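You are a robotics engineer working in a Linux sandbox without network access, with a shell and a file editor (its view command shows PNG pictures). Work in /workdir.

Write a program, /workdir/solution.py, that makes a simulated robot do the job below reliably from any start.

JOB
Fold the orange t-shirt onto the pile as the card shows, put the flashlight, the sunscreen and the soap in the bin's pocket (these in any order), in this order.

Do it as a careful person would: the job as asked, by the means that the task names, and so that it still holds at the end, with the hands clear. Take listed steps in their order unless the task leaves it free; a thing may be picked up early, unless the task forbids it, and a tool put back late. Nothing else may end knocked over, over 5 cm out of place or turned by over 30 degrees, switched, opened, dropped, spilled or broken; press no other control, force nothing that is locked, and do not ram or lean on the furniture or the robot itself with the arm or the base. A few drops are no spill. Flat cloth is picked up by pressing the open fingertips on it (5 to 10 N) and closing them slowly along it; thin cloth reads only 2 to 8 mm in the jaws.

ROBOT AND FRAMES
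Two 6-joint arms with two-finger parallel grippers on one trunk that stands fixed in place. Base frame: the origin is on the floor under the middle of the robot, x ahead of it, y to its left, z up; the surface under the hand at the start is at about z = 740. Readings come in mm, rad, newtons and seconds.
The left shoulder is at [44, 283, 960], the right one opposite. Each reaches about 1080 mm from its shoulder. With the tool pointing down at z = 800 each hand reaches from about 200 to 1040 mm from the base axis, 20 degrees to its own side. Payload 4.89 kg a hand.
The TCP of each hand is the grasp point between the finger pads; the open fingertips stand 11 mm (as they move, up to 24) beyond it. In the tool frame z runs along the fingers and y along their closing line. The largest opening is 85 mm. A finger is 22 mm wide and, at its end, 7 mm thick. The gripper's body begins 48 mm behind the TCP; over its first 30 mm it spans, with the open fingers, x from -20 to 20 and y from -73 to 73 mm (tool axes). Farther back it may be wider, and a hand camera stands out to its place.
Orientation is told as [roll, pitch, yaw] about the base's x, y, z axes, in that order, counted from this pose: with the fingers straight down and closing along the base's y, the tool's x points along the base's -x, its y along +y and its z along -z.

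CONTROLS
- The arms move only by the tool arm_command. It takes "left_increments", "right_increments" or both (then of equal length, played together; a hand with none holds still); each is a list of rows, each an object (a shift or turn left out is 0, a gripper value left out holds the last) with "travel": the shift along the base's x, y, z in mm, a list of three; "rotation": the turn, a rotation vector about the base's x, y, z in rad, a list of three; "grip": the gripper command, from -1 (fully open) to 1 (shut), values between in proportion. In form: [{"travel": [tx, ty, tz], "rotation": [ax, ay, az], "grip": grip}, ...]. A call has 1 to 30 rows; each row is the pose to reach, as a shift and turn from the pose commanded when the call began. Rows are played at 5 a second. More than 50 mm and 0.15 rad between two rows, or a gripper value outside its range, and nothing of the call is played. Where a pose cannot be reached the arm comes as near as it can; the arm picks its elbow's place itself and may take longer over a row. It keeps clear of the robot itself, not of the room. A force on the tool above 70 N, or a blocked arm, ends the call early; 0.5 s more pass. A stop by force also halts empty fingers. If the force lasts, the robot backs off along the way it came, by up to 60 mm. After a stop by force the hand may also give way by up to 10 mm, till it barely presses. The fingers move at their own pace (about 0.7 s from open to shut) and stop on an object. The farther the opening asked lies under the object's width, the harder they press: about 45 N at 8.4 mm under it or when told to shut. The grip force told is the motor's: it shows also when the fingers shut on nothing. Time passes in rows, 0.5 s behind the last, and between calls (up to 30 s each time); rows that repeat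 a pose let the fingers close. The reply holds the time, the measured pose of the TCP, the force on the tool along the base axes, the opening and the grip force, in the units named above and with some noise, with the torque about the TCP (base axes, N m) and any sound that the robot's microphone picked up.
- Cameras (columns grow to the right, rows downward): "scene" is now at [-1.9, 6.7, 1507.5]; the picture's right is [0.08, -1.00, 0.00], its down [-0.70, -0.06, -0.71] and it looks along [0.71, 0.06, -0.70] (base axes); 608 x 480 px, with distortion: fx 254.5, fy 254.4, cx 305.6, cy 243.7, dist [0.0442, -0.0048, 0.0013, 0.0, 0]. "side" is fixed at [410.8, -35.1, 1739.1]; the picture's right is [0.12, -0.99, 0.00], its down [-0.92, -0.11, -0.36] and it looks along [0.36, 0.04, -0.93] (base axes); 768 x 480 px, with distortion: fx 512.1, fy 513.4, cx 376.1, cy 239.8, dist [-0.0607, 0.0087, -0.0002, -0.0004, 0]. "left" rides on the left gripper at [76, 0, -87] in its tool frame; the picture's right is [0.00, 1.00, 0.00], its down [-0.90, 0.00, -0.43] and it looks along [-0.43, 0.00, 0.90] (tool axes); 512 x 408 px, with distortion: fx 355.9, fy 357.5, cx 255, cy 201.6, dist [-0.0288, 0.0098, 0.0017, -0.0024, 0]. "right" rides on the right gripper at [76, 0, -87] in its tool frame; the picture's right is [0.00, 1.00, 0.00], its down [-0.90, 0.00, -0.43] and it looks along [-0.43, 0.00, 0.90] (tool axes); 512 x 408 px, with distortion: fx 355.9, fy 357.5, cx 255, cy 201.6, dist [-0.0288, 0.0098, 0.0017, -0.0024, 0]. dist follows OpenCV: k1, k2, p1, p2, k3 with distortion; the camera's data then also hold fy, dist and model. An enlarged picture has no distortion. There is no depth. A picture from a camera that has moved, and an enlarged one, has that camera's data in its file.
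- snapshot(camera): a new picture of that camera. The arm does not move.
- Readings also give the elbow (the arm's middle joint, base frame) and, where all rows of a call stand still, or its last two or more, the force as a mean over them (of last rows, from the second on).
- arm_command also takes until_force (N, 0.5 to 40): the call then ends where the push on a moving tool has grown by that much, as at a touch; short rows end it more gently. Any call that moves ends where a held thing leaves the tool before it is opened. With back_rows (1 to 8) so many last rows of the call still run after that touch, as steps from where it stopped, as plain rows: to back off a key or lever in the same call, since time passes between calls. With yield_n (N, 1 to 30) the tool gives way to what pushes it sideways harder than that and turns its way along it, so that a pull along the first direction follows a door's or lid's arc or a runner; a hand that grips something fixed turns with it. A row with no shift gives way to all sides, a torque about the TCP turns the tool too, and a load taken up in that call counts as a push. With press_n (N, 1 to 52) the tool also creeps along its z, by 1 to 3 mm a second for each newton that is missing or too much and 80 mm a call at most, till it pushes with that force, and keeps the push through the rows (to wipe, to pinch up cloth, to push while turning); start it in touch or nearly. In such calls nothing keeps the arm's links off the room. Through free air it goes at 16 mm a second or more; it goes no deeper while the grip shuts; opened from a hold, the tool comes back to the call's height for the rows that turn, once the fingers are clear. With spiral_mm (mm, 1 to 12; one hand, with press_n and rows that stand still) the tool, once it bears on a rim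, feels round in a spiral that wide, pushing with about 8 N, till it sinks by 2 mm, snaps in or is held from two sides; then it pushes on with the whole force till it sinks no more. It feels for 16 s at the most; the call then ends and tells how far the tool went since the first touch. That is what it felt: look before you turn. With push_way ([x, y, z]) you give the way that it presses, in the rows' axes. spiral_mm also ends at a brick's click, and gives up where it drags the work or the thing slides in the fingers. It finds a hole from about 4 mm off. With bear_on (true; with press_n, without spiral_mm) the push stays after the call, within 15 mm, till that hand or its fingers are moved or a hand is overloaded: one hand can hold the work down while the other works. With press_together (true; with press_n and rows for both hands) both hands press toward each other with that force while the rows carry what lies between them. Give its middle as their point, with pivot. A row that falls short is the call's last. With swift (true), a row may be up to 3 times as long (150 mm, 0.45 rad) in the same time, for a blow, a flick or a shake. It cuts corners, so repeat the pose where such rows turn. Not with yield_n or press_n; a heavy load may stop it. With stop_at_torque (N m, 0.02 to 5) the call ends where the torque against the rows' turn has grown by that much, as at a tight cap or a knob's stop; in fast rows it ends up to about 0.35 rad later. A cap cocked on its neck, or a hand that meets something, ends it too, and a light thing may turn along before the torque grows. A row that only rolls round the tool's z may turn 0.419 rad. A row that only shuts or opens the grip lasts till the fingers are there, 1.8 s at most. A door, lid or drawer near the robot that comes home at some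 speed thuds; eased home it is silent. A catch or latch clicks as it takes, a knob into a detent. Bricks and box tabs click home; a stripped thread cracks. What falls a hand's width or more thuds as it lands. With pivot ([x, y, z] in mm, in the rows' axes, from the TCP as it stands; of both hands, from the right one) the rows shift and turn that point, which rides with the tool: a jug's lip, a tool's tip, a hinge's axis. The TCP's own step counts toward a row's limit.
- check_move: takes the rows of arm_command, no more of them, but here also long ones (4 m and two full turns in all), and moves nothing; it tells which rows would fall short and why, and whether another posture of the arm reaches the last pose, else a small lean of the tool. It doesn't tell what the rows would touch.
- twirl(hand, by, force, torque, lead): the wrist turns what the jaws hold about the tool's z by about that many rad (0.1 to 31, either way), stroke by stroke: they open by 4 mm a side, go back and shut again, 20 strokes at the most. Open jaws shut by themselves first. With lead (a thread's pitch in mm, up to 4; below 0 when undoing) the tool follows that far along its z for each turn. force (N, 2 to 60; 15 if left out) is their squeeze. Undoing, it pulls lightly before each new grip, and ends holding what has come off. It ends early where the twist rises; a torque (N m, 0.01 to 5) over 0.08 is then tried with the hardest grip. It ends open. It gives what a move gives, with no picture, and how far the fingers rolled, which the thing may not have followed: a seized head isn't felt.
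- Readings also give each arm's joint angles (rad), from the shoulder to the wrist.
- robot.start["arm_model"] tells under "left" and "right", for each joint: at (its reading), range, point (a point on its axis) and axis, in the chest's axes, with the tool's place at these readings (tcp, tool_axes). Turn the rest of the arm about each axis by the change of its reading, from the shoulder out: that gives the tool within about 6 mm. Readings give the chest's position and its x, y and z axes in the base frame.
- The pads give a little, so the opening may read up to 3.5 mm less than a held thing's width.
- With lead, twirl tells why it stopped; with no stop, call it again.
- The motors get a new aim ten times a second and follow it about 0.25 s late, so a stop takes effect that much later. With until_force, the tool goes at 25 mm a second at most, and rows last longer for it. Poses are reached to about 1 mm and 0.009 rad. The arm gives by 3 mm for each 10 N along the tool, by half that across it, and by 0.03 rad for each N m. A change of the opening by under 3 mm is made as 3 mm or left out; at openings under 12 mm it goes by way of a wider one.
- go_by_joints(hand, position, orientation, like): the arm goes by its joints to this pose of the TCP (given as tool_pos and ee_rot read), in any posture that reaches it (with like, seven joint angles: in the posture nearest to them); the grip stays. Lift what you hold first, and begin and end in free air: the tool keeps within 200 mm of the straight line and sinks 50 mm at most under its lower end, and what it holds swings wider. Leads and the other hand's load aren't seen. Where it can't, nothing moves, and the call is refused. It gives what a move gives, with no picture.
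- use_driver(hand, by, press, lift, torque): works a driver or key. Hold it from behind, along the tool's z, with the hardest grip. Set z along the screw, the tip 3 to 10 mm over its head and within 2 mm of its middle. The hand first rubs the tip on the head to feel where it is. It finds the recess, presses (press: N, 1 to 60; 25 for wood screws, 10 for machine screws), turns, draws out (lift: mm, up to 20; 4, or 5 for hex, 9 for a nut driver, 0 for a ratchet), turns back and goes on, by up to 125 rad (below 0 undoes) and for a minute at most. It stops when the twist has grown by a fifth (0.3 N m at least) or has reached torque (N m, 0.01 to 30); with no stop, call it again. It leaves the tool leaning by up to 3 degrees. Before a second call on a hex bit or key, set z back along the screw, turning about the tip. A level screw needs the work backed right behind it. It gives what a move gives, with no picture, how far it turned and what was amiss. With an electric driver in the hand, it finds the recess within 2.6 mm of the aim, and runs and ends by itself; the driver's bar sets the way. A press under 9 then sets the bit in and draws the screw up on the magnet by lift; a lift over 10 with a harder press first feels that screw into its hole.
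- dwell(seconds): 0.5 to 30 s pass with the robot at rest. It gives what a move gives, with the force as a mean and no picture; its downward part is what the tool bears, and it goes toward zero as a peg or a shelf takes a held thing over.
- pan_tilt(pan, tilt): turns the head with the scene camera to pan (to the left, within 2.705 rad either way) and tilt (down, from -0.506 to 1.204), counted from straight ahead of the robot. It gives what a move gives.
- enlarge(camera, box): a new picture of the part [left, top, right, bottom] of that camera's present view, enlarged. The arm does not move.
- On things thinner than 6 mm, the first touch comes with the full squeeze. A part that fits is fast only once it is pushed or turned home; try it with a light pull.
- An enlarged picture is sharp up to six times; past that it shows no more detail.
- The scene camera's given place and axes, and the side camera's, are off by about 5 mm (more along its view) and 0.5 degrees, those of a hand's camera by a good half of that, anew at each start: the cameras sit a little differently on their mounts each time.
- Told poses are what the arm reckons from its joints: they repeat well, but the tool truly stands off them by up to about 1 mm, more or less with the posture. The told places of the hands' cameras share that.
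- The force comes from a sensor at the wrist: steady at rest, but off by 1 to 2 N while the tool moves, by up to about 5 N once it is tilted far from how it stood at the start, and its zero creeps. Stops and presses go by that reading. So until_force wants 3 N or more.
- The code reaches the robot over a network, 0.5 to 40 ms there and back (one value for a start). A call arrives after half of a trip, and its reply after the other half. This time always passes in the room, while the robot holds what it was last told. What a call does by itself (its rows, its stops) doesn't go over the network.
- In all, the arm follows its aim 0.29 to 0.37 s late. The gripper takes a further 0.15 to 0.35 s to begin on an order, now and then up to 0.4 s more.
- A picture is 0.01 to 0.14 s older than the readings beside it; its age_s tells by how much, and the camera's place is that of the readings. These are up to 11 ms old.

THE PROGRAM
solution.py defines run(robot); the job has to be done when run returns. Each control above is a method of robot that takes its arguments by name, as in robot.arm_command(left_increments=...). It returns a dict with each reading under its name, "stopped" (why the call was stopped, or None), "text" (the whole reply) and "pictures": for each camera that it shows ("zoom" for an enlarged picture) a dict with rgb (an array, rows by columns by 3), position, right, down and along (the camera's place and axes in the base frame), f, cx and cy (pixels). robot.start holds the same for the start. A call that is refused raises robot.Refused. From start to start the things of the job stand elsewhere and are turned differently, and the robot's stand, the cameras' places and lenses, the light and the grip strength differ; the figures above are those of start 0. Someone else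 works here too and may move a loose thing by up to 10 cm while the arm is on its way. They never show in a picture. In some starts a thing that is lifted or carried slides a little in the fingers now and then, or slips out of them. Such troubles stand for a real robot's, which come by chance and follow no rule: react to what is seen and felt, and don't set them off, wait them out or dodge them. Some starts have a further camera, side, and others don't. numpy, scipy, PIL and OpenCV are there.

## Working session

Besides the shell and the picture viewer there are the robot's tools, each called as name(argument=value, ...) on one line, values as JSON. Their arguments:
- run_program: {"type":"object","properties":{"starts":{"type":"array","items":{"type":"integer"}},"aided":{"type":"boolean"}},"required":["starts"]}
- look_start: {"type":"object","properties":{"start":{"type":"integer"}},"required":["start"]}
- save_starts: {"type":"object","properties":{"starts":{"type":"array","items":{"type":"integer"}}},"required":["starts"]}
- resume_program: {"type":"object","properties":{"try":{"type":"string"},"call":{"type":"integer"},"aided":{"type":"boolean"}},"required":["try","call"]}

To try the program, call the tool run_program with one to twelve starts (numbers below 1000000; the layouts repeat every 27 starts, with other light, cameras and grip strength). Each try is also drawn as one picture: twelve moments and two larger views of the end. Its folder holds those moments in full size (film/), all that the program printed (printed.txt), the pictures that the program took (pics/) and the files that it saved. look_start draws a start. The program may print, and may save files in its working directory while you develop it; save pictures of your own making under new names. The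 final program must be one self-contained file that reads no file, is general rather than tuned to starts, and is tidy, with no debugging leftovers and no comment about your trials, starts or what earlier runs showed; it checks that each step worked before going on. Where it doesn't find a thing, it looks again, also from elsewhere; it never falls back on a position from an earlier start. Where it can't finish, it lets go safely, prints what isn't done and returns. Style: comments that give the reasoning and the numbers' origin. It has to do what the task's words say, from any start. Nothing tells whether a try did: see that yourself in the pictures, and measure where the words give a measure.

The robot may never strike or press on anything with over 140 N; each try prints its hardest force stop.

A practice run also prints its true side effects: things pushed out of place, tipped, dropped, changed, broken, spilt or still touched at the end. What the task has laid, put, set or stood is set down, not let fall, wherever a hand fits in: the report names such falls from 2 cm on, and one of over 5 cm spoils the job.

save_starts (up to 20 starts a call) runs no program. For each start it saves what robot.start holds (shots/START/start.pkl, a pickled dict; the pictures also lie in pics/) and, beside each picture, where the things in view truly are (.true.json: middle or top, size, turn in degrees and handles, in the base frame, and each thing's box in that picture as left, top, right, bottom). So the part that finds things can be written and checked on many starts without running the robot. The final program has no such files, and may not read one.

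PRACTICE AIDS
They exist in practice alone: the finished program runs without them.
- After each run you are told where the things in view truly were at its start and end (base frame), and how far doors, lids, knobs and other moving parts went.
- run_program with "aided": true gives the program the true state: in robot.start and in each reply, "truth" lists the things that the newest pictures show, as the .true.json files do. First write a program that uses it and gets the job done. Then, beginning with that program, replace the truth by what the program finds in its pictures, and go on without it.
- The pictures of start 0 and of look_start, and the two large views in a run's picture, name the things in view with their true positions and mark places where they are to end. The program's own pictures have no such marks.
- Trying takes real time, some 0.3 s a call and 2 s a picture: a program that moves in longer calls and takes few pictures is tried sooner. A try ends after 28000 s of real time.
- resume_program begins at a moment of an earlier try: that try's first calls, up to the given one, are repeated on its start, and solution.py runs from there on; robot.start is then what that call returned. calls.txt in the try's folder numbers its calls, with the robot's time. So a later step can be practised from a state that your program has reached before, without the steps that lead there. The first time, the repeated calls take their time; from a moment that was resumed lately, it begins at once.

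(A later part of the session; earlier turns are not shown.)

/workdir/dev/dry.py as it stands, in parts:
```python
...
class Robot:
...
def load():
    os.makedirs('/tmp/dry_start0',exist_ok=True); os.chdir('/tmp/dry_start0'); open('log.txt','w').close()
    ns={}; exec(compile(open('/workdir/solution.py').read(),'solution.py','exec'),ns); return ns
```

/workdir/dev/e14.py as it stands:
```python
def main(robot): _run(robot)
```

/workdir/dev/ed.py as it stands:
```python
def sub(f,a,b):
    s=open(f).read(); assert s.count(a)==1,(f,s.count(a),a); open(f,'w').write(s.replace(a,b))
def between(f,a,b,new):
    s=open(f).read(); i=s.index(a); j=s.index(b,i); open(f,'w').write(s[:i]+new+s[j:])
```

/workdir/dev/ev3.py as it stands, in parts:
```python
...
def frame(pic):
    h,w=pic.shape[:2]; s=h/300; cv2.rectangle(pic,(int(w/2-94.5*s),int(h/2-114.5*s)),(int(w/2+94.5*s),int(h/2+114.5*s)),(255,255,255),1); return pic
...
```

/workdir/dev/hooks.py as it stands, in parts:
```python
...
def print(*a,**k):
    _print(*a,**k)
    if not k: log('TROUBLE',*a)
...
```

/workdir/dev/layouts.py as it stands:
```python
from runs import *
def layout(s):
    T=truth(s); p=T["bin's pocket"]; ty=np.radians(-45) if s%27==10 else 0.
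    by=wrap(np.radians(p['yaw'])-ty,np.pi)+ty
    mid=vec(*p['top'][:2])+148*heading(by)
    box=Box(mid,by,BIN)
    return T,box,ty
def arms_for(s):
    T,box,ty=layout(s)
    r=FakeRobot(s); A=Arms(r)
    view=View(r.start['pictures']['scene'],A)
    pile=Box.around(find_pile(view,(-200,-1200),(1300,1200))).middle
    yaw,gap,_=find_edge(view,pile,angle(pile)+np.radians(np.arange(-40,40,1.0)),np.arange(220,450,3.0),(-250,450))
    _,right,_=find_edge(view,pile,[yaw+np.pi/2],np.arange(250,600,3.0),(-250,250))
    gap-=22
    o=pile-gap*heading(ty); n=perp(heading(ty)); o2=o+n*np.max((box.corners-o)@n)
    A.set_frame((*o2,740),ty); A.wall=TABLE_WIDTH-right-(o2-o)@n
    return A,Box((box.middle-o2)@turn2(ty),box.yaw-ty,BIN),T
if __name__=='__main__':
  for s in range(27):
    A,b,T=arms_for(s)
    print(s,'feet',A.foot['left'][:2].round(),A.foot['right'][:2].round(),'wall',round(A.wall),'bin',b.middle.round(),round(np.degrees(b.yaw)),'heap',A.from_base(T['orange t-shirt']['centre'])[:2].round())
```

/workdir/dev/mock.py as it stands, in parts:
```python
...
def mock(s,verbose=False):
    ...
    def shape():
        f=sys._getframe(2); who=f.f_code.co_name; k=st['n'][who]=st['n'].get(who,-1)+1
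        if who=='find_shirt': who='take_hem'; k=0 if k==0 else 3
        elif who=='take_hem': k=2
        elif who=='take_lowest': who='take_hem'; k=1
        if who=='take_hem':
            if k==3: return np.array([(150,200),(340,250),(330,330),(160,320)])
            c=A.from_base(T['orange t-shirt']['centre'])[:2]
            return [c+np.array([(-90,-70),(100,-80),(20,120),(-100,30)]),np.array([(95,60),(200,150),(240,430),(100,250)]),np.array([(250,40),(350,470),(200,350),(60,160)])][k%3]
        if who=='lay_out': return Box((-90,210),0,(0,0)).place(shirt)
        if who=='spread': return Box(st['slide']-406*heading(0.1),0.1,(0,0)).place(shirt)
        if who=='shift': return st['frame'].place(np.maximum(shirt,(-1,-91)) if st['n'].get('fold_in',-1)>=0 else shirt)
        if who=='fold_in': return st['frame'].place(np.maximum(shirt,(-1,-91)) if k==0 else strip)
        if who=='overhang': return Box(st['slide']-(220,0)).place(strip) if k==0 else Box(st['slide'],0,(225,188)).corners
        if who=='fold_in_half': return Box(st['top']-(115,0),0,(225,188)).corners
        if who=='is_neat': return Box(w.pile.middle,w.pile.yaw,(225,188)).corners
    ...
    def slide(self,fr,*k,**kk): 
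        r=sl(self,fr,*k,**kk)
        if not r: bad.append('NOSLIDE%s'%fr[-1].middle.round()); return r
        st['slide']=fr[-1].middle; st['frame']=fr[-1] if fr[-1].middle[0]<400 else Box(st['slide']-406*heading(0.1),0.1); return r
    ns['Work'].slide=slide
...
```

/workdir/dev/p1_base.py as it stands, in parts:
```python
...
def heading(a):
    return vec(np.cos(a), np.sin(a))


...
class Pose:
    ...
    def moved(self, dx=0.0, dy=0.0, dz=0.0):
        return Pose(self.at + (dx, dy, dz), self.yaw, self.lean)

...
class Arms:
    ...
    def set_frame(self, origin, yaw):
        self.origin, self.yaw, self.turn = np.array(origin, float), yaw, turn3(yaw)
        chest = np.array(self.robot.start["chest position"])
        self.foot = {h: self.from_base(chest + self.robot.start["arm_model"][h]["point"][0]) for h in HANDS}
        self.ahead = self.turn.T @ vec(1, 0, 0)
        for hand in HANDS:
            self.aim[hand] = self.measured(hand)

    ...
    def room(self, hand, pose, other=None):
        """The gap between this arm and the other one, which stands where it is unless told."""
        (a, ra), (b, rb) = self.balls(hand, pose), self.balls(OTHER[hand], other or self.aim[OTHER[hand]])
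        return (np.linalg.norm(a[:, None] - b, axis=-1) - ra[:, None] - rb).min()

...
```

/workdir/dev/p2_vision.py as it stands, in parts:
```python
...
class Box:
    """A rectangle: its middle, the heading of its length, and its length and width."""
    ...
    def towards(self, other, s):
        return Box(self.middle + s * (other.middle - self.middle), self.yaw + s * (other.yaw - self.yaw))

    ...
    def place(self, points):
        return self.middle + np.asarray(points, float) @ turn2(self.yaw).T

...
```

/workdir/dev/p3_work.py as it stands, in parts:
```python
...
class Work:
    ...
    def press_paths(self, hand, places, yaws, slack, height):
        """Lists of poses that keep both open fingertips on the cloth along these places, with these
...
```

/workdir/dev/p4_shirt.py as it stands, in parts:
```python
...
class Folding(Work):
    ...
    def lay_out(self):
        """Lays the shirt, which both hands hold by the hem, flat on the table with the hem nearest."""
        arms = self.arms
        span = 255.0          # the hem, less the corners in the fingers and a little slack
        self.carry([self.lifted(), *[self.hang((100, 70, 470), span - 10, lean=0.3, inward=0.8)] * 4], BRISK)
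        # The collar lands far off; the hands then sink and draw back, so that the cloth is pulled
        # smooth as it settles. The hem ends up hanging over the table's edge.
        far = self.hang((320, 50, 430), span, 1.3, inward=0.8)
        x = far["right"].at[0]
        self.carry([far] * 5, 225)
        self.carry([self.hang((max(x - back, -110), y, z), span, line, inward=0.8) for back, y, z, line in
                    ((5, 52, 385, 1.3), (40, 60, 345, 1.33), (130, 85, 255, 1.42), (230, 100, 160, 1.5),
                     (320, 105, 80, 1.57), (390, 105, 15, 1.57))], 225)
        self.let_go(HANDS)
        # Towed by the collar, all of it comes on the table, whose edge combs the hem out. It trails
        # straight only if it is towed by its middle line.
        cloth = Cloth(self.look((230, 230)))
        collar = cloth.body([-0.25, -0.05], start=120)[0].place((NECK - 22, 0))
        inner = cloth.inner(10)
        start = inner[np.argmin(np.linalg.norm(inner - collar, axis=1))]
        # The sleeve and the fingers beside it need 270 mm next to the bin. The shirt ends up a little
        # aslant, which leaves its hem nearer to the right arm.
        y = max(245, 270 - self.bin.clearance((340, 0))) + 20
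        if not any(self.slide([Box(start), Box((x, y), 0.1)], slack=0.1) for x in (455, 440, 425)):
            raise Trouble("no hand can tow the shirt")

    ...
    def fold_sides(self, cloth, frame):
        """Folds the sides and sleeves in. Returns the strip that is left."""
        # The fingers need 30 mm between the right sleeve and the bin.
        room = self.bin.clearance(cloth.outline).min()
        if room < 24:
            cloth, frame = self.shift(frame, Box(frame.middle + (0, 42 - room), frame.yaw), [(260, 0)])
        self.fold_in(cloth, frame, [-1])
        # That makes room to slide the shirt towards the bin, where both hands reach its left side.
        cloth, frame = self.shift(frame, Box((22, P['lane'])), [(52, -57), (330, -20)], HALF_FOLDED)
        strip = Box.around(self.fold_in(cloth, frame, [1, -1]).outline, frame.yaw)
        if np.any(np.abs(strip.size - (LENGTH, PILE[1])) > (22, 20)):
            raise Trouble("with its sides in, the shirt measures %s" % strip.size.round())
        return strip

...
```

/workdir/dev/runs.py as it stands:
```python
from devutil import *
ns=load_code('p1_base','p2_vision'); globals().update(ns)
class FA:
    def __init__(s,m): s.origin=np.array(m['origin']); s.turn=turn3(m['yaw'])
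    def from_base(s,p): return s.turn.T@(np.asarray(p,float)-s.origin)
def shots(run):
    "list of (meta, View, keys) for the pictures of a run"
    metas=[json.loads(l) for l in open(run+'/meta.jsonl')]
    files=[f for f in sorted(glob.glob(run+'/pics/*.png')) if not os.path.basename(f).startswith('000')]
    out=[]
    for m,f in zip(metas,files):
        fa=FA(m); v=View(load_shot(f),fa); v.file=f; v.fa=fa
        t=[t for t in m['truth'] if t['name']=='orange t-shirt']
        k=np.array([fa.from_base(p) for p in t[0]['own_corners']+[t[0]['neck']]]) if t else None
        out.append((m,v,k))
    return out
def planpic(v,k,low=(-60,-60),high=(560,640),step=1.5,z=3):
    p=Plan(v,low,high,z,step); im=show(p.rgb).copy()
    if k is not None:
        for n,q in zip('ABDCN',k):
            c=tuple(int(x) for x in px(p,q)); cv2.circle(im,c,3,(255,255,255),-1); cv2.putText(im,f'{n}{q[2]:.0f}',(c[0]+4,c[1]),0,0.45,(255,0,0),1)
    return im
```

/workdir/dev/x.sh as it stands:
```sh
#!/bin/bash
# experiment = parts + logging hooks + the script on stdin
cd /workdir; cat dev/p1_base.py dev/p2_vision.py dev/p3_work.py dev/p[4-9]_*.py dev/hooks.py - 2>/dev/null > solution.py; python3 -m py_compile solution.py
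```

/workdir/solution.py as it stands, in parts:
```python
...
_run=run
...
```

View /workdir/shots/10/pics/000_scene.png

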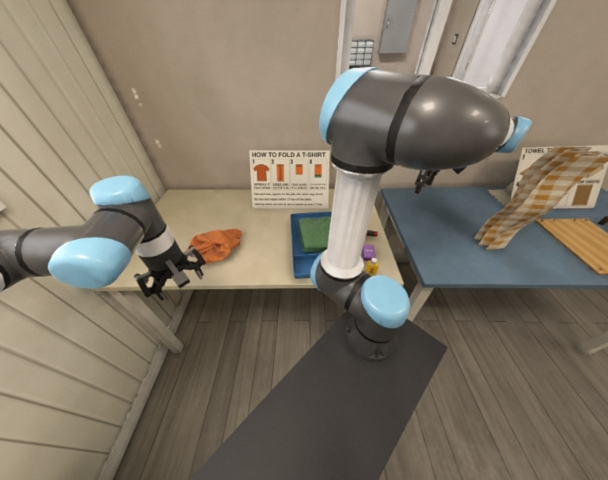

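```bash
cd /workdir/dev; cat > sh.py <<'E'
from dry import *
import layouts
for s in (7,13,14,17,21,22,24,0,6):
    ns=load(); Box=ns['Box']; A0,b,T=layouts.arms_for(s)
    r=Robot(s,None); w=ns['Job'](r); A=w.arms; A.set_frame(A0.origin,A0.yaw); A.wall=A0.wall; w.bin=Box(b.middle,b.yaw,ns['BIN'])
    out=[]
    for fr in (Box((51,224),0.1),Box((37,224),0.1),Box((37,210),0.13),Box((37,240),0.05)):
        o=[]
        for spots in ([(52,-57),(330,-20)],[(42,-62),(330,-20)],[(42,-62),(350,0)]):
            steps=[fr.towards(Box((22,122)),t) for t in np.linspace(0,1,5)]; yaws=np.array([q.yaw for q in steps])
            R=w.press_paths('right',[q.place(spots[0]) for q in steps],yaws,np.pi/2,0); L=w.press_paths('left',[q.place(spots[1]) for q in steps],yaws,np.pi/2,0)
            ok=next(((rr,l) for rr in R[:16] for l in L[::2] if all(A.room('left',l[k].moved(dz=a),rr[k].moved(dz=bb))>8 for k,a,bb in ((0,22,0),(0,0,0),(0,65,65),(-1,0,0)))),None)
            o.append('%3d:%s'%(len(R),'y%4.1f l%.1f'%(ok[0][0].yaw,np.linalg.norm(ok[0][0].lean)) if ok else '    no    '))
        out.append(' '.join(o[:2]))
    print('%2d'%s,' | '.join(out))
E
python3 sh.py; grep -h "slide<shift" ../runs/021_start{7,17,21}/log.txt | cut -c1-190
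```

```text
 7   2:y 0.3 l0.8   4:y 0.3 l0.7 |   6:y 0.3 l0.7  10:y 0.3 l0.6 |  11:y 0.1 l0.7  14:y 0.1 l0.6 |   0:    no       3:y 0.2 l0.8
13  12:y 0.6 l0.6  26:y 0.6 l0.5 |  22:y 0.7 l0.5  33:y 0.4 l0.5 |  30:y 0.4 l0.5  46:y 0.6 l0.4 |  15:y 0.5 l0.6  26:y 0.7 l0.5
14   0:    no       0:    no     |   0:    no       0:    no     |   0:    no       0:    no     |   0:    no       0:    no    
17   3:y 0.9 l0.5   5:y 0.3 l0.7 |   8:y 0.9 l0.5  13:y 1.0 l0.4 |  15:y 0.9 l0.4  22:y 0.3 l0.5 |   3:y 0.8 l0.5   5:y-2.0 l0.5
21   6:y 0.6 l0.7  19:y 0.7 l0.5 |  12:y 0.9 l0.5  29:y 0.6 l0.5 |  24:y 0.6 l0.5  37:y 0.4 l0.5 |   8:y 0.5 l0.7  20:y 0.8 l0.5
22  15:y 0.6 l0.6  28:y 0.6 l0.5 |  27:y 0.7 l0.5  37:y 0.4 l0.5 |  36:y 0.4 l0.5  50:y 0.6 l0.4 |  18:y 0.5 l0.6  30:y 0.7 l0.5
24   2:y 0.4 l0.8   8:y 0.6 l0.6 |   4:y 0.4 l0.7  15:y 0.4 l0.6 |  11:y 0.4 l0.6  20:y 0.4 l0.5 |   1:y 0.5 l0.8   9:y 0.5 l0.6
 0  21:y 1.0 l0.4  30:y 0.1 l0.5 |  27:y 1.0 l0.4  37:y 0.1 l0.5 |  36:y 1.1 l0.3  47:y 0.1 l0.4 |  21:y 1.0 l0.4  24:y 0.1 l0.6
 6 120:y 0.1 l0.1 120:y 0.1 l0.1 | 120:y 0.1 l0.1 120:y 0.1 l0.0 | 120:y 0.1 l0.0 120:y 0.1 l0.0 | 120:y 0.1 l0.1 120:y 0.1 l0.0
[51] arm_ touch<slide<shift real=948 t=106.0 R[ 54. 204.  -3.] y0.9 l0.50 F[-0.6 -0.4  2.2] w85.3 STOP touch
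[52] arm_ touch<slide<shift real=971 t=107.7 L[333. 188.  -7.] y-0.2 l0.10 F[-0.4  0.1  2.9] w85.3 STOP touch
[53] arm_ slide<shift<fold_sides real=1009 t=110.8 L[352. 102.  30.] y0.0 l0.11 F[-0.6 -0.2  0.2] w85.3 R[73. 65. 34.] y1.1 l0.50 F[ 0.3 -1.1 -0.3] w85.3
[45] arm_ touch<slide<shift real=930 t=98.5 R[ 66. 209.  -2.] y0.9 l0.50 F[0.2 0.4 2.1] w85.3 STOP touch
[46] arm_ touch<slide<shift real=948 t=100.2 L[346. 220.  -7.] y-0.1 l0.01 F[-0.2  0.1  2.7] w85.3 STOP touch
[47] arm_ slide<shift<fold_sides real=980 t=103.2 L[351. 102.  29.] y-0.0 l0.01 F[-0.4 -0.3  0.2] w85.3 R[74. 65. 36.] y0.9 l0.50 F[-0.4  0.9 -0.6] w85.3
[46] arm_ slide<slide<shift real=1000 t=94.1 L[ 71. 179.  27.] y-0.2 l0.00 F[ 0.5 -0.  -0.2] w85.1
[49] arm_ slide<slide<shift real=1043 t=100.0 L[351. 156.  29.] y-0.2 l0.00 F[ 0.1  0.4 -0.3] w85.1
[53] arm_ slide<slide<shift real=1114 t=109.6 L[352. 102.  27.] y-0.0 l0.01 F[ 0.4  0.4 -0.4] w85.1 R[74. 65. 36.] y0.9 l0.50 F[ 1.1  0.1 -1. ] w85.1
```

```bash
cd /workdir/dev; python3 - <<'E'
from ed import *
f='p4_shirt.py'
sub(f,"""((5, 52, 385, 1.3), (40, 60, 345, 1.33), (130, 85, 255, 1.42), (230, 100, 160, 1.5),
                     (320, 105, 80, 1.57), (390, 105, 15, 1.57))""","""((5, 52, 385, 1.3), (40, 60, 345, 1.33), (130, 76, 255, 1.42), (230, 82, 160, 1.5),
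                     (320, 82, 80, 1.57), (390, 82, 15, 1.57))""")
sub(f,"(455, 440, 425)","(450, 438, 425)")
sub(f,"Box(frame.middle + (0, 42 - room), frame.yaw), [(260, 0)])","Box(frame.middle + (0, 8), frame.yaw + (42 - room) / 330), [(310, 0)])")
sub(f,"[(52, -57), (330, -20)]","[(44, -60), (330, -20)]")
sub('mock.py',"406*heading(0.1),0.1,(0,0)","406*heading(0.14),0.14,(0,0)")
sub('mock.py',"406*heading(0.1),0.1)","406*heading(0.14),0.14)")
E
./x.sh < e14.py; python3 mock.py 2>&1 | cut -c1-160
```

```text
0 True t=154 cpu 2.2 turns 2 touch 5 lay_on_pile/bite:l
1 True t=150 cpu 2.0 turns 2 touch 5 
2 True t=152 cpu 2.1 turns 2 touch 5 
3 True t=153 cpu 2.2 turns 2 touch 5 
4 True t=153 cpu 1.8 turns 2 touch 5 
5 True t=153 cpu 1.8 turns 2 touch 5 
6 True t=151 cpu 1.9 turns 2 touch 5 
7 True t=158 cpu 2.1 turns 3 touch 5 
8 True t=163 cpu 2.2 turns 2 touch 6 lay_on_pile/bite:l turn_in/pinch/touch:r
9 True t=155 cpu 2.2 turns 2 touch 5 fold_in_half/bite:l
10 False('the hem is not to be found; starting again',) t=106 cpu 1.0 turns 0 touch 0 ROOM spread/take_hem/take_lowest-10.0 ROOM spread/take_hem/take_lowest-20.
11 True t=154 cpu 2.2 turns 2 touch 5 
12 True t=153 cpu 2.0 turns 2 touch 5 
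13 True t=160 cpu 2.1 turns 3 touch 5 fold_in_half/bite:l fold_in_half:l lay_on_pile/bite:l
14 True t=153 cpu 1.9 turns 3 touch 3 NOSLIDE[ 22. 122.] fold_in_half:l
15 True t=154 cpu 2.4 turns 2 touch 5 
16 True t=155 cpu 2.3 turns 2 touch 5 
17 True t=160 cpu 2.1 turns 3 touch 5 fold_in_half/bite:l fold_in_half:l lay_on_pile/bite:l
18 True t=154 cpu 2.3 turns 2 touch 5 
19 True t=154 cpu 2.2 turns 2 touch 5 
20 True t=160 cpu 2.0 turns 2 touch 6 
21 True t=160 cpu 2.0 turns 3 touch 5 fold_in_half:l
22 True t=167 cpu 2.1 turns 3 touch 6 fold_in_half/bite:l fold_in_half:l turn_in/pinch/touch:r
23 True t=152 cpu 2.0 turns 2 touch 5 
24 True t=159 cpu 2.2 turns 3 touch 5 fold_in_half:l
25 True t=154 cpu 2.3 turns 2 touch 5 
26 True t=152 cpu 2.1 turns 2 touch 5 spread/take_hem/lay_diagonal:l take_hem/lay_diagonal/let_go:l
```

```bash
cd /workdir/dev; cat > e14.py <<'E'
PATIENCE=400.0
def main(robot): _run(robot)
E
./x.sh < e14.py; tail -3 ../solution.py
```

```text
    r=_rl(*a); log('  relief',len(r),np.percentile(r,(50,95,99))); return r
PATIENCE=400.0
def main(robot): _run(robot)
```

run_program(starts=[40,41,42,43,45,46,47,48,49,51,52,53], aided=true)

```text
start 40: the program ran to its end; ended at 305 s after 149 calls; force stops 0; side effects: none; picture: runs/022_start40/film.png
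truly, at the start (base frame, mm): orange t-shirt middle [912.0, 389.0, 766.0], its own corners (two of the hem, then the upper outer ends) [[929.0, 382.0, 741.0], [898.0, 441.0, 741.0], [877.0, 478.0, 745.0], [975.0, 313.0, 741.0]], the middle of its top edge [916.0, 504.0, 741.0], 24% lying open; flashlight middle [872.0, -213.0, 755.0], turned -107.0 degrees; bin's pocket top [662.0, 42.0, 744.0], turned -172.0 degrees; sunscreen middle [642.0, -298.0, 787.0], turned -52.0 degrees; soap middle [693.0, -187.0, 754.0], turned 94.0 degrees; camp bin middle [808.0, 62.0, 758.0], turned -82.0 degrees; folded green t-shirt middle [861.0, 66.0, 775.0], turned -81.0 degrees
truly, at the end (base frame, mm): orange t-shirt middle [845.0, 70.0, 798.0], its own corners (two of the hem, then the upper outer ends) [[950.0, 113.0, 805.0], [967.0, 47.0, 799.0], [854.0, 94.0, 790.0], [849.0, 100.0, 811.0]], the middle of its top edge [936.0, 74.0, 793.0], 28% lying open; flashlight middle [669.0, -22.0, 759.0], turned -161.0 degrees; bin's pocket top [662.0, 42.0, 744.0], turned -172.0 degrees; sunscreen middle [648.0, 150.0, 791.0], turned 7.0 degrees; soap middle [658.0, 85.0, 758.0], turned -173.0 degrees
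done

start 41: the program ran to its end; ended at 586 s after 298 calls; force stops 0; side effects: none; picture: runs/022_start41/film.png
truly, at the start (base frame, mm): orange t-shirt middle [872.0, 489.0, 766.0], its own corners (two of the hem, then the upper outer ends) [[890.0, 482.0, 741.0], [857.0, 541.0, 741.0], [836.0, 577.0, 745.0], [936.0, 414.0, 741.0]], the middle of its top edge [875.0, 604.0, 741.0], 24% lying open; flashlight middle [890.0, -156.0, 755.0], turned -85.0 degrees; bin's pocket top [672.0, 139.0, 744.0], turned 167.0 degrees; sunscreen middle [761.0, -177.0, 787.0], turned -80.0 degrees; soap middle [659.0, -124.0, 754.0], turned -62.0 degrees; camp bin middle [817.0, 107.0, 758.0], turned -103.0 degrees
truly, at the end (base frame, mm): orange t-shirt middle [757.0, 426.0, 749.0], its own corners (two of the hem, then the upper outer ends) [[545.0, 411.0, 756.0], [569.0, 459.0, 753.0], [838.0, 464.0, 761.0], [860.0, 397.0, 748.0]], the middle of its top edge [940.0, 472.0, 742.0], 46% lying open; flashlight middle [660.0, 76.0, 759.0], turned -34.0 degrees; bin's pocket top [672.0, 139.0, 744.0], turned 167.0 degrees; sunscreen middle [694.0, 242.0, 791.0], turned -13.0 degrees; soap middle [683.0, 177.0, 758.0], turned -13.0 degrees
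the shirt will not slide to the table's edge; starting again
the right hand cannot get at the shirt; starting again
the left hand has no hold of the shirt; starting again
the left hand has no hold of the shirt; starting again
the left hand has no hold of the shirt; starting again
the left hand has no hold of the shirt; starting again
the left hand has no hold of the shirt; starting again
the right hand cannot get at the shirt; starting again
the right hand cannot get at the shirt; starting again
the shirt does not lie face down with its hem nearest; starting again
the shirt will not slide to the table's edge; starting again
not done: the shirt is not folded neatly on the pile

start 42: the program ran to its end; ended at 271 s after 144 calls; force stops 0; side effects: none; picture: runs/022_start42/film.png
truly, at the start (base frame, mm): orange t-shirt middle [869.0, 306.0, 766.0], its own corners (two of the hem, then the upper outer ends) [[883.0, 293.0, 741.0], [872.0, 359.0, 741.0], [865.0, 401.0, 745.0], [904.0, 214.0, 741.0]], the middle of its top edge [910.0, 414.0, 741.0], 24% lying open; flashlight middle [808.0, -358.0, 755.0], turned -15.0 degrees; bin's pocket top [657.0, -41.0, 744.0], turned -175.0 degrees; sunscreen middle [749.0, -247.0, 787.0], turned -113.0 degrees; soap middle [656.0, -393.0, 754.0], turned 142.0 degrees
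truly, at the end (base frame, mm): orange t-shirt middle [841.0, -26.0, 799.0], its own corners (two of the hem, then the upper outer ends) [[919.0, -7.0, 797.0], [956.0, -52.0, 795.0], [837.0, 5.0, 794.0], [873.0, -47.0, 795.0]], the middle of its top edge [942.0, -10.0, 792.0], 27% lying open; flashlight middle [658.0, -116.0, 759.0], turned -154.0 degrees; bin's pocket top [657.0, -41.0, 744.0], turned -175.0 degrees; sunscreen middle [647.0, 56.0, 791.0], turned -175.0 degrees; soap middle [652.0, -12.0, 758.0], turned -174.0 degrees
done

start 43: the program ran to its end; ended at 278 s after 146 calls; force stops 0; side effects: none; picture: runs/022_start43/film.png
truly, at the start (base frame, mm): orange t-shirt middle [826.0, 431.0, 766.0], its own corners (two of the hem, then the upper outer ends) [[844.0, 431.0, 741.0], [793.0, 473.0, 741.0], [760.0, 499.0, 745.0], [913.0, 385.0, 741.0]], the middle of its top edge [785.0, 539.0, 741.0], 24% lying open; flashlight middle [892.0, -199.0, 755.0], turned 125.0 degrees; bin's pocket top [690.0, 19.0, 744.0], turned 178.0 degrees; sunscreen middle [722.0, -340.0, 787.0], turned -163.0 degrees; soap middle [779.0, -228.0, 754.0], turned -113.0 degrees; camp bin middle [838.0, 14.0, 758.0], turned -92.0 degrees
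truly, at the end (base frame, mm): orange t-shirt middle [878.0, 15.0, 798.0], its own corners (two of the hem, then the upper outer ends) [[972.0, 37.0, 796.0], [975.0, -36.0, 798.0], [883.0, 49.0, 795.0], [920.0, 4.0, 802.0]], the middle of its top edge [989.0, 5.0, 789.0], 28% lying open; flashlight middle [684.0, -46.0, 759.0], turned 19.0 degrees; bin's pocket top [690.0, 19.0, 744.0], turned 178.0 degrees; sunscreen middle [690.0, 116.0, 791.0], turned 178.0 degrees; soap middle [689.0, 48.0, 758.0], turned -3.0 degrees
done

start 45: the program ran to its end; ended at 313 s after 167 calls; force stops 0; side effects: none; picture: runs/022_start45/film.png
truly, at the start (base frame, mm): orange t-shirt middle [871.0, 336.0, 766.0], its own corners (two of the hem, then the upper outer ends) [[889.0, 330.0, 741.0], [852.0, 386.0, 741.0], [828.0, 421.0, 745.0], [941.0, 266.0, 741.0]], the middle of its top edge [865.0, 451.0, 741.0], 24% lying open; flashlight middle [867.0, -168.0, 755.0], turned 167.0 degrees; bin's pocket top [696.0, 36.0, 744.0], turned -179.0 degrees; sunscreen middle [783.0, -218.0, 787.0], turned 75.0 degrees; soap middle [703.0, -312.0, 754.0], turned -153.0 degrees; camp bin middle [844.0, 38.0, 758.0], turned -89.0 degrees; folded green t-shirt middle [897.0, 35.0, 775.0], turned -88.0 degrees; folded green t-shirt middle [896.0, 39.0, 754.0], turned -91.0 degrees
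truly, at the end (base frame, mm): orange t-shirt middle [875.0, 44.0, 799.0], its own corners (two of the hem, then the upper outer ends) [[968.0, 70.0, 795.0], [977.0, 15.0, 796.0], [869.0, 64.0, 797.0], [900.0, 118.0, 812.0]], the middle of its top edge [972.0, 42.0, 795.0], 26% lying open; flashlight middle [695.0, -34.0, 759.0], turned 163.0 degrees; bin's pocket top [696.0, 36.0, 744.0], turned -179.0 degrees; sunscreen middle [694.0, 133.0, 791.0], turned 0.0 degrees; soap middle [694.0, 67.0, 758.0], turned 0.0 degrees
the soap is not in the fingers
done

start 46: the program ran to its end; ended at 533 s after 261 calls; force stops 0; side effects: none; picture: runs/022_start46/film.png
truly, at the start (base frame, mm): orange t-shirt middle [935.0, 311.0, 766.0], its own corners (two of the hem, then the upper outer ends) [[950.0, 300.0, 741.0], [935.0, 365.0, 741.0], [924.0, 405.0, 745.0], [977.0, 222.0, 741.0]], the middle of its top edge [968.0, 421.0, 741.0], 24% lying open; flashlight middle [812.0, -265.0, 755.0], turned 13.0 degrees; bin's pocket top [738.0, -46.0, 744.0], turned -170.0 degrees; sunscreen middle [875.0, -370.0, 787.0], turned -147.0 degrees; soap middle [769.0, -365.0, 754.0], turned -48.0 degrees; camp bin middle [883.0, -20.0, 758.0], turned -80.0 degrees
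truly, at the end (base frame, mm): orange t-shirt middle [933.0, 425.0, 748.0], its own corners (two of the hem, then the upper outer ends) [[821.0, 215.0, 742.0], [980.0, 317.0, 742.0], [1134.0, 507.0, 741.0], [698.0, 429.0, 745.0]], the middle of its top edge [902.0, 578.0, 742.0], 67% lying open; flashlight middle [749.0, -111.0, 759.0], turned 34.0 degrees; bin's pocket top [738.0, -46.0, 744.0], turned -170.0 degrees; sunscreen middle [721.0, 51.0, 791.0], turned -171.0 degrees; soap middle [732.0, -15.0, 758.0], turned 9.0 degrees
the sides will not stay in; starting again
the shirt does not lie face down with its hem nearest; starting again
the right hand cannot get at the shirt; starting again
the shirt does not lie face down with its hem nearest; starting again
not done: the shirt is not folded neatly on the pile

start 47: the program ran to its end; ended at 484 s after 251 calls; force stops 0; side effects: none; picture: runs/022_start47/film.png
truly, at the start (base frame, mm): orange t-shirt middle [802.0, 281.0, 766.0], its own corners (two of the hem, then the upper outer ends) [[819.0, 274.0, 741.0], [789.0, 333.0, 741.0], [770.0, 371.0, 745.0], [863.0, 204.0, 741.0]], the middle of its top edge [810.0, 396.0, 741.0], 24% lying open; flashlight middle [798.0, -392.0, 755.0], turned -97.0 degrees; bin's pocket top [687.0, -140.0, 744.0], turned -165.0 degrees; sunscreen middle [958.0, -383.0, 787.0], turned 20.0 degrees; soap middle [661.0, -392.0, 754.0], turned 121.0 degrees; camp bin middle [830.0, -102.0, 758.0], turned -75.0 degrees; folded green t-shirt middle [882.0, -91.0, 775.0], turned -74.0 degrees; folded green t-shirt middle [881.0, -83.0, 754.0], turned -77.0 degrees
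truly, at the end (base frame, mm): orange t-shirt middle [840.0, 347.0, 747.0], its own corners (two of the hem, then the upper outer ends) [[682.0, 233.0, 742.0], [827.0, 85.0, 742.0], [687.0, 386.0, 748.0], [798.0, 502.0, 741.0]], the middle of its top edge [903.0, 524.0, 748.0], 57% lying open; flashlight middle [710.0, -211.0, 759.0], turned -2.0 degrees; bin's pocket top [687.0, -140.0, 744.0], turned -165.0 degrees; sunscreen middle [662.0, -43.0, 791.0], turned 16.0 degrees; soap middle [682.0, -108.0, 758.0], turned -165.0 degrees
the shirt on the pile is not neat enough; folding it again
the hem is not to be found; starting again
the sunscreen is not in the fingers
not done: the shirt is not folded neatly on the pile

start 48: the program ran to its end; ended at 491 s after 238 calls; force stops 0; side effects: none; picture: runs/022_start48/film.png
truly, at the start (base frame, mm): orange t-shirt middle [795.0, 401.0, 766.0], its own corners (two of the hem, then the upper outer ends) [[813.0, 394.0, 741.0], [780.0, 452.0, 741.0], [758.0, 488.0, 745.0], [861.0, 326.0, 741.0]], the middle of its top edge [796.0, 515.0, 741.0], 24% lying open; flashlight middle [897.0, -155.0, 755.0], turned -33.0 degrees; bin's pocket top [694.0, 84.0, 744.0], turned -176.0 degrees; sunscreen middle [812.0, -107.0, 787.0], turned -101.0 degrees; soap middle [669.0, -168.0, 754.0], turned 52.0 degrees; camp bin middle [841.0, 95.0, 758.0], turned -86.0 degrees; folded green t-shirt middle [894.0, 96.0, 775.0], turned -85.0 degrees; folded green t-shirt middle [895.0, 103.0, 754.0], turned -87.0 degrees
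truly, at the end (base frame, mm): orange t-shirt middle [800.0, 482.0, 761.0], its own corners (two of the hem, then the upper outer ends) [[806.0, 443.0, 742.0], [827.0, 489.0, 745.0], [916.0, 521.0, 768.0], [655.0, 447.0, 741.0]], the middle of its top edge [867.0, 465.0, 750.0], 26% lying open; flashlight middle [702.0, 23.0, 759.0], turned -1.0 degrees; bin's pocket top [694.0, 85.0, 744.0], turned -176.0 degrees; sunscreen middle [686.0, 192.0, 791.0], turned -176.0 degrees; soap middle [692.0, 129.0, 758.0], turned -176.0 degrees
the shirt will not slide to the table's edge; starting again
the hem is not to be found; starting again
the shirt does not lie face down with its hem nearest; starting again
the right hand cannot get at the shirt; starting again
not done: the shirt is not folded neatly on the pile

start 49: the program ran to its end; ended at 310 s after 165 calls; force stops 0; side effects: none; picture: runs/022_start49/film.png
truly, at the start (base frame, mm): orange t-shirt middle [855.0, 321.0, 766.0], its own corners (two of the hem, then the upper outer ends) [[872.0, 312.0, 741.0], [846.0, 373.0, 741.0], [830.0, 412.0, 745.0], [910.0, 239.0, 741.0]], the middle of its top edge [871.0, 435.0, 741.0], 24% lying open; flashlight middle [812.0, -195.0, 755.0], turned -160.0 degrees; bin's pocket top [690.0, 14.0, 744.0], turned -167.0 degrees; sunscreen middle [699.0, -174.0, 787.0], turned 176.0 degrees; soap middle [636.0, -275.0, 754.0], turned 116.0 degrees; camp bin middle [834.0, 47.0, 758.0], turned -77.0 degrees; folded green t-shirt middle [886.0, 57.0, 775.0], turned -76.0 degrees; folded green t-shirt middle [885.0, 66.0, 754.0], turned -78.0 degrees
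truly, at the end (base frame, mm): orange t-shirt middle [866.0, 52.0, 799.0], its own corners (two of the hem, then the upper outer ends) [[946.0, 79.0, 796.0], [987.0, 65.0, 804.0], [851.0, 124.0, 798.0], [877.0, -8.0, 799.0]], the middle of its top edge [961.0, 86.0, 792.0], 26% lying open; flashlight middle [698.0, -52.0, 759.0], turned -149.0 degrees; bin's pocket top [688.0, 13.0, 744.0], turned -167.0 degrees; sunscreen middle [663.0, 115.0, 791.0], turned -167.0 degrees; soap middle [673.0, 53.0, 758.0], turned -168.0 degrees
folding a side: the left hand has no hold of the shirt
the soap has been moved
done

start 51: the program ran to its end; ended at 300 s after 156 calls; force stops 0; side effects: none; picture: runs/022_start51/film.png
truly, at the start (base frame, mm): orange t-shirt middle [898.0, 396.0, 766.0], its own corners (two of the hem, then the upper outer ends) [[917.0, 397.0, 741.0], [863.0, 436.0, 741.0], [828.0, 459.0, 745.0], [989.0, 357.0, 741.0]], the middle of its top edge [850.0, 500.0, 741.0], 24% lying open; flashlight middle [865.0, -131.0, 755.0], turned -8.0 degrees; bin's pocket top [711.0, 93.0, 744.0], turned 176.0 degrees; sunscreen middle [810.0, -299.0, 787.0], turned 63.0 degrees; soap middle [741.0, -127.0, 754.0], turned 113.0 degrees
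truly, at the end (base frame, mm): orange t-shirt middle [896.0, 85.0, 799.0], its own corners (two of the hem, then the upper outer ends) [[1009.0, 111.0, 797.0], [1003.0, 6.0, 803.0], [916.0, 126.0, 793.0], [921.0, 127.0, 810.0]], the middle of its top edge [992.0, 66.0, 791.0], 26% lying open; flashlight middle [697.0, 27.0, 759.0], turned -19.0 degrees; bin's pocket top [707.0, 93.0, 744.0], turned 176.0 degrees; sunscreen middle [713.0, 201.0, 791.0], turned -4.0 degrees; soap middle [702.0, 136.0, 758.0], turned 176.0 degrees
done

start 52: the program ran to its end; ended at 331 s after 192 calls; force stops 0; side effects: camp bin was pushed out of place; picture: runs/022_start52/film.png
truly, at the start (base frame, mm): orange t-shirt middle [850.0, 407.0, 766.0], its own corners (two of the hem, then the upper outer ends) [[867.0, 400.0, 741.0], [836.0, 459.0, 741.0], [815.0, 496.0, 745.0], [913.0, 331.0, 741.0]], the middle of its top edge [854.0, 522.0, 741.0], 24% lying open; flashlight middle [797.0, -329.0, 755.0], turned -170.0 degrees; bin's pocket top [661.0, 11.0, 744.0], turned 174.0 degrees; sunscreen middle [948.0, -256.0, 787.0], turned -168.0 degrees; soap middle [738.0, -237.0, 754.0], turned -160.0 degrees; camp bin middle [808.0, -4.0, 758.0], turned -96.0 degrees; folded green t-shirt middle [861.0, -12.0, 775.0], turned -94.0 degrees; folded green t-shirt middle [859.0, -13.0, 754.0], turned -97.0 degrees
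truly, at the end (base frame, mm): orange t-shirt middle [863.0, 138.0, 799.0], its own corners (two of the hem, then the upper outer ends) [[963.0, 102.0, 796.0], [920.0, 30.0, 795.0], [869.0, 153.0, 791.0], [930.0, 161.0, 801.0]], the middle of its top edge [953.0, 69.0, 790.0], 28% lying open; flashlight middle [797.0, -329.0, 755.0], turned -170.0 degrees; bin's pocket top [721.0, 250.0, 744.0], turned 141.0 degrees; sunscreen middle [816.0, -239.0, 762.0], turned -12.0 degrees; soap middle [775.0, -288.0, 754.0], turned 106.0 degrees
the sunscreen is not in the fingers
the sunscreen does not go into the pocket there
the fingers met something beside the sunscreen
no hand can get at the sunscreen
the fingers met something beside the sunscreen
no hand can get at the sunscreen
no hand can get at the sunscreen
the fingers met something beside the sunscreen
the fingers met something beside the sunscreen
not done: the sunscreen is not in the pocket; the soap is not in the pocket; the flashlight is not in the pocket

start 53: the program ran to its end; ended at 280 s after 149 calls; force stops 0; side effects: none; picture: runs/022_start53/film.png
truly, at the start (base frame, mm): orange t-shirt middle [910.0, 193.0, 766.0], its own corners (two of the hem, then the upper outer ends) [[926.0, 183.0, 741.0], [902.0, 245.0, 741.0], [886.0, 285.0, 745.0], [963.0, 109.0, 741.0]], the middle of its top edge [928.0, 306.0, 741.0], 24% lying open; flashlight middle [979.0, -338.0, 755.0], turned 10.0 degrees; bin's pocket top [704.0, -44.0, 744.0], turned 177.0 degrees; sunscreen middle [934.0, -254.0, 787.0], turned 160.0 degrees; soap middle [780.0, -409.0, 754.0], turned 114.0 degrees
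truly, at the end (base frame, mm): orange t-shirt middle [887.0, -50.0, 798.0], its own corners (two of the hem, then the upper outer ends) [[999.0, -33.0, 795.0], [999.0, -96.0, 796.0], [900.0, -11.0, 794.0], [907.0, 3.0, 806.0]], the middle of its top edge [985.0, -55.0, 792.0], 28% lying open; flashlight middle [703.0, -107.0, 759.0], turned 152.0 degrees; bin's pocket top [704.0, -44.0, 744.0], turned 177.0 degrees; sunscreen middle [709.0, 59.0, 791.0], turned 178.0 degrees; soap middle [708.0, -8.0, 758.0], turned 177.0 degrees
done
```

```bash
cd /workdir/dev; for s in 40 41 42 43 45 46 47 48 49 51 52 53; do echo "== $s"; grep -E "hanging|setback|relief|misfit " ../runs/022_start$s/log.txt | grep -v '^\[' | cut -c1-110 | tr '\n' ';'; echo; done;  python3 ev3.py 022 "[40,41,42,43,45,46,47,48,49,51,52,53]"
```

```text
== 40
  hanging -5.5 -17.4;  setback -13.0 [-15.   -5.3 131.1 135. ];  setback 2.0 [ -3.7   4.1 148.9 149.2];  setback 11.0 [  4.5  13.3 157.2 157.4];  relief 5930 [25.5 36.  36. ];  misfit True;
== 41

== 42
  hanging -10.5 -17.2;  setback -13.0 [-19.1  -4.3 140.5 141.8];  setback -2.0 [ -9.9   2.  155.5 155.9];  setback 8.0 [  0.2  12.  165.6 166. ];  relief 7725 [25.5 30.  31.5];  misfit True;
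== 43
  hanging -5.2 0.9;  setback -25.0 [-22.5 -20.5 135.5 147.5];  setback -12.0 [ -4.5  -3.5 156.5 168.5];  setback 5.0 [ 10.5  10.5 171.5 182.6];  relief 7734 [19.5 27.  28.5];  misfit True;
== 45
  hanging 3.0 18.7;  setback -25.0 [-19.8 -10.9 130.7 136.2];  setback -16.0 [ -8.   -3.2 151.8 156.3];  setback 5.0 [  1.6   9.9 167.9 170.3];  relief 5784 [21.  28.5 43.5];  misfit True;
== 46

== 47
  hanging -9.5 2.4;  setback -22.0 [-16.1  -4.3 123.9 129. ];  setback 0.0 [ -2.2   4.4 144.8 149.6];  setback 6.0 [  3.8  10.4 150.8 155. ];  relief 6717 [24.  30.  37.5];  misfit False;
== 48

== 49
  hanging -9.5 12.2;  setback -20.0 [-14.4  -5.5 131.2 135.7];  setback 2.0 [ -6.2  19.4 151.8 153. ];  setback 7.0 [ -2.1  23.5 156.9 157.1];  relief 5143 [19.5 31.5 33. ];  misfit True;
== 51
  hanging 2.5 -20.7;  setback -31.0 [-26.1 -16.3 123.2 133.6];  setback 4.0 [  3.5   3.6 151.2 160.6];  setback 11.0 [  9.5  10.6 157.2 166.7];  relief 7413 [25.5 33.  34.5];  misfit True;
== 52
  hanging -12.8 -16.7;  setback -25.0 [-44.7 -27.  127.  133.7];  setback -27.0 [-26.5  -8.9 149.  152.7];  setback 1.0 [ -2.5  12.  172.3 174.8];  relief 6412 [21.  31.5 33. ];  misfit True;
== 53
  hanging -11.0 -22.9;  setback -12.0 [-16.7  -5.9 132.2 133.2];  setback 0.0 [ -5.8   3.1 144.1 144.2];  setback 5.0 [ -0.8   8.1 149.1 149.2];  relief 7124 [30.  36.  37.5];  misfit True;
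40 corn [[-106, 97], [-104, -86], [103, 100], [109, -74]] neck [75. -4.] top 36.0 seen [1. 4.] 3.7 [221. 199.] print [-44.  11.] h [10. 23. 34. 35.]
42 corn [[-116, 88], [-103, -85], [96, 94], [102, -77]] neck [86.  9.] top 35.0 seen [-6.  1.] 4.1 [211. 185.] print [-35.   8.] h [14. 24. 29. 34.]
43 corn [[-109, 93], [-106, -90], [86, -84], [87, 90]] neck [98. -2.] top 35.0 seen [-6.  3.] 0.0 [221. 185.] print [-24.  15.] h [10. 18. 28. 30.]
45 corn [[-121, 83], [-109, -87], [76, 98], [91, -76]] neck [75.  3.] top 36.0 seen [-20.   1.] 4.2 [210. 192.] print [-42.   1.] h [14. 20. 28. 32.]
47 corn [[-112, 83], [-102, -100], [69, 107], [96, -63]] neck [85.  8.] top 38.0 seen [-4.  1.] 4.3 [216. 200.] print [-30.  -2.] h [12. 23. 29. 41.]
49 corn [[-122, 76], [-95, -98], [88, 78], [113, -78]] neck [82. 10.] top 42.0 seen [-8. -3.] 5.8 [218. 186.] print [-44.  -1.] h [12. 20. 30. 34.]
51 corn [[-105, -77], [-105, 94], [102, -81], [108, 94]] neck [84. -9.] top 35.0 seen [-2.  3.] -0.3 [215. 183.] print [-31.   0.] h [17. 26. 32. 34.]
52 corn [[-119, 79], [-107, -93], [77, 106], [90, -90]] neck [93.  4.] top 43.0 seen [-10.   4.] 3.9 [228. 196.] print [-35.  10.] h [12. 22. 30. 38.]
53 corn [[-113, 95], [-104, -89], [97, 99], [99, -77]] neck [80.  3.] top 40.0 seen [-5.  5.] 2.7 [219. 190.] print [-40.   8.] h [14. 30. 35. 40.]
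```

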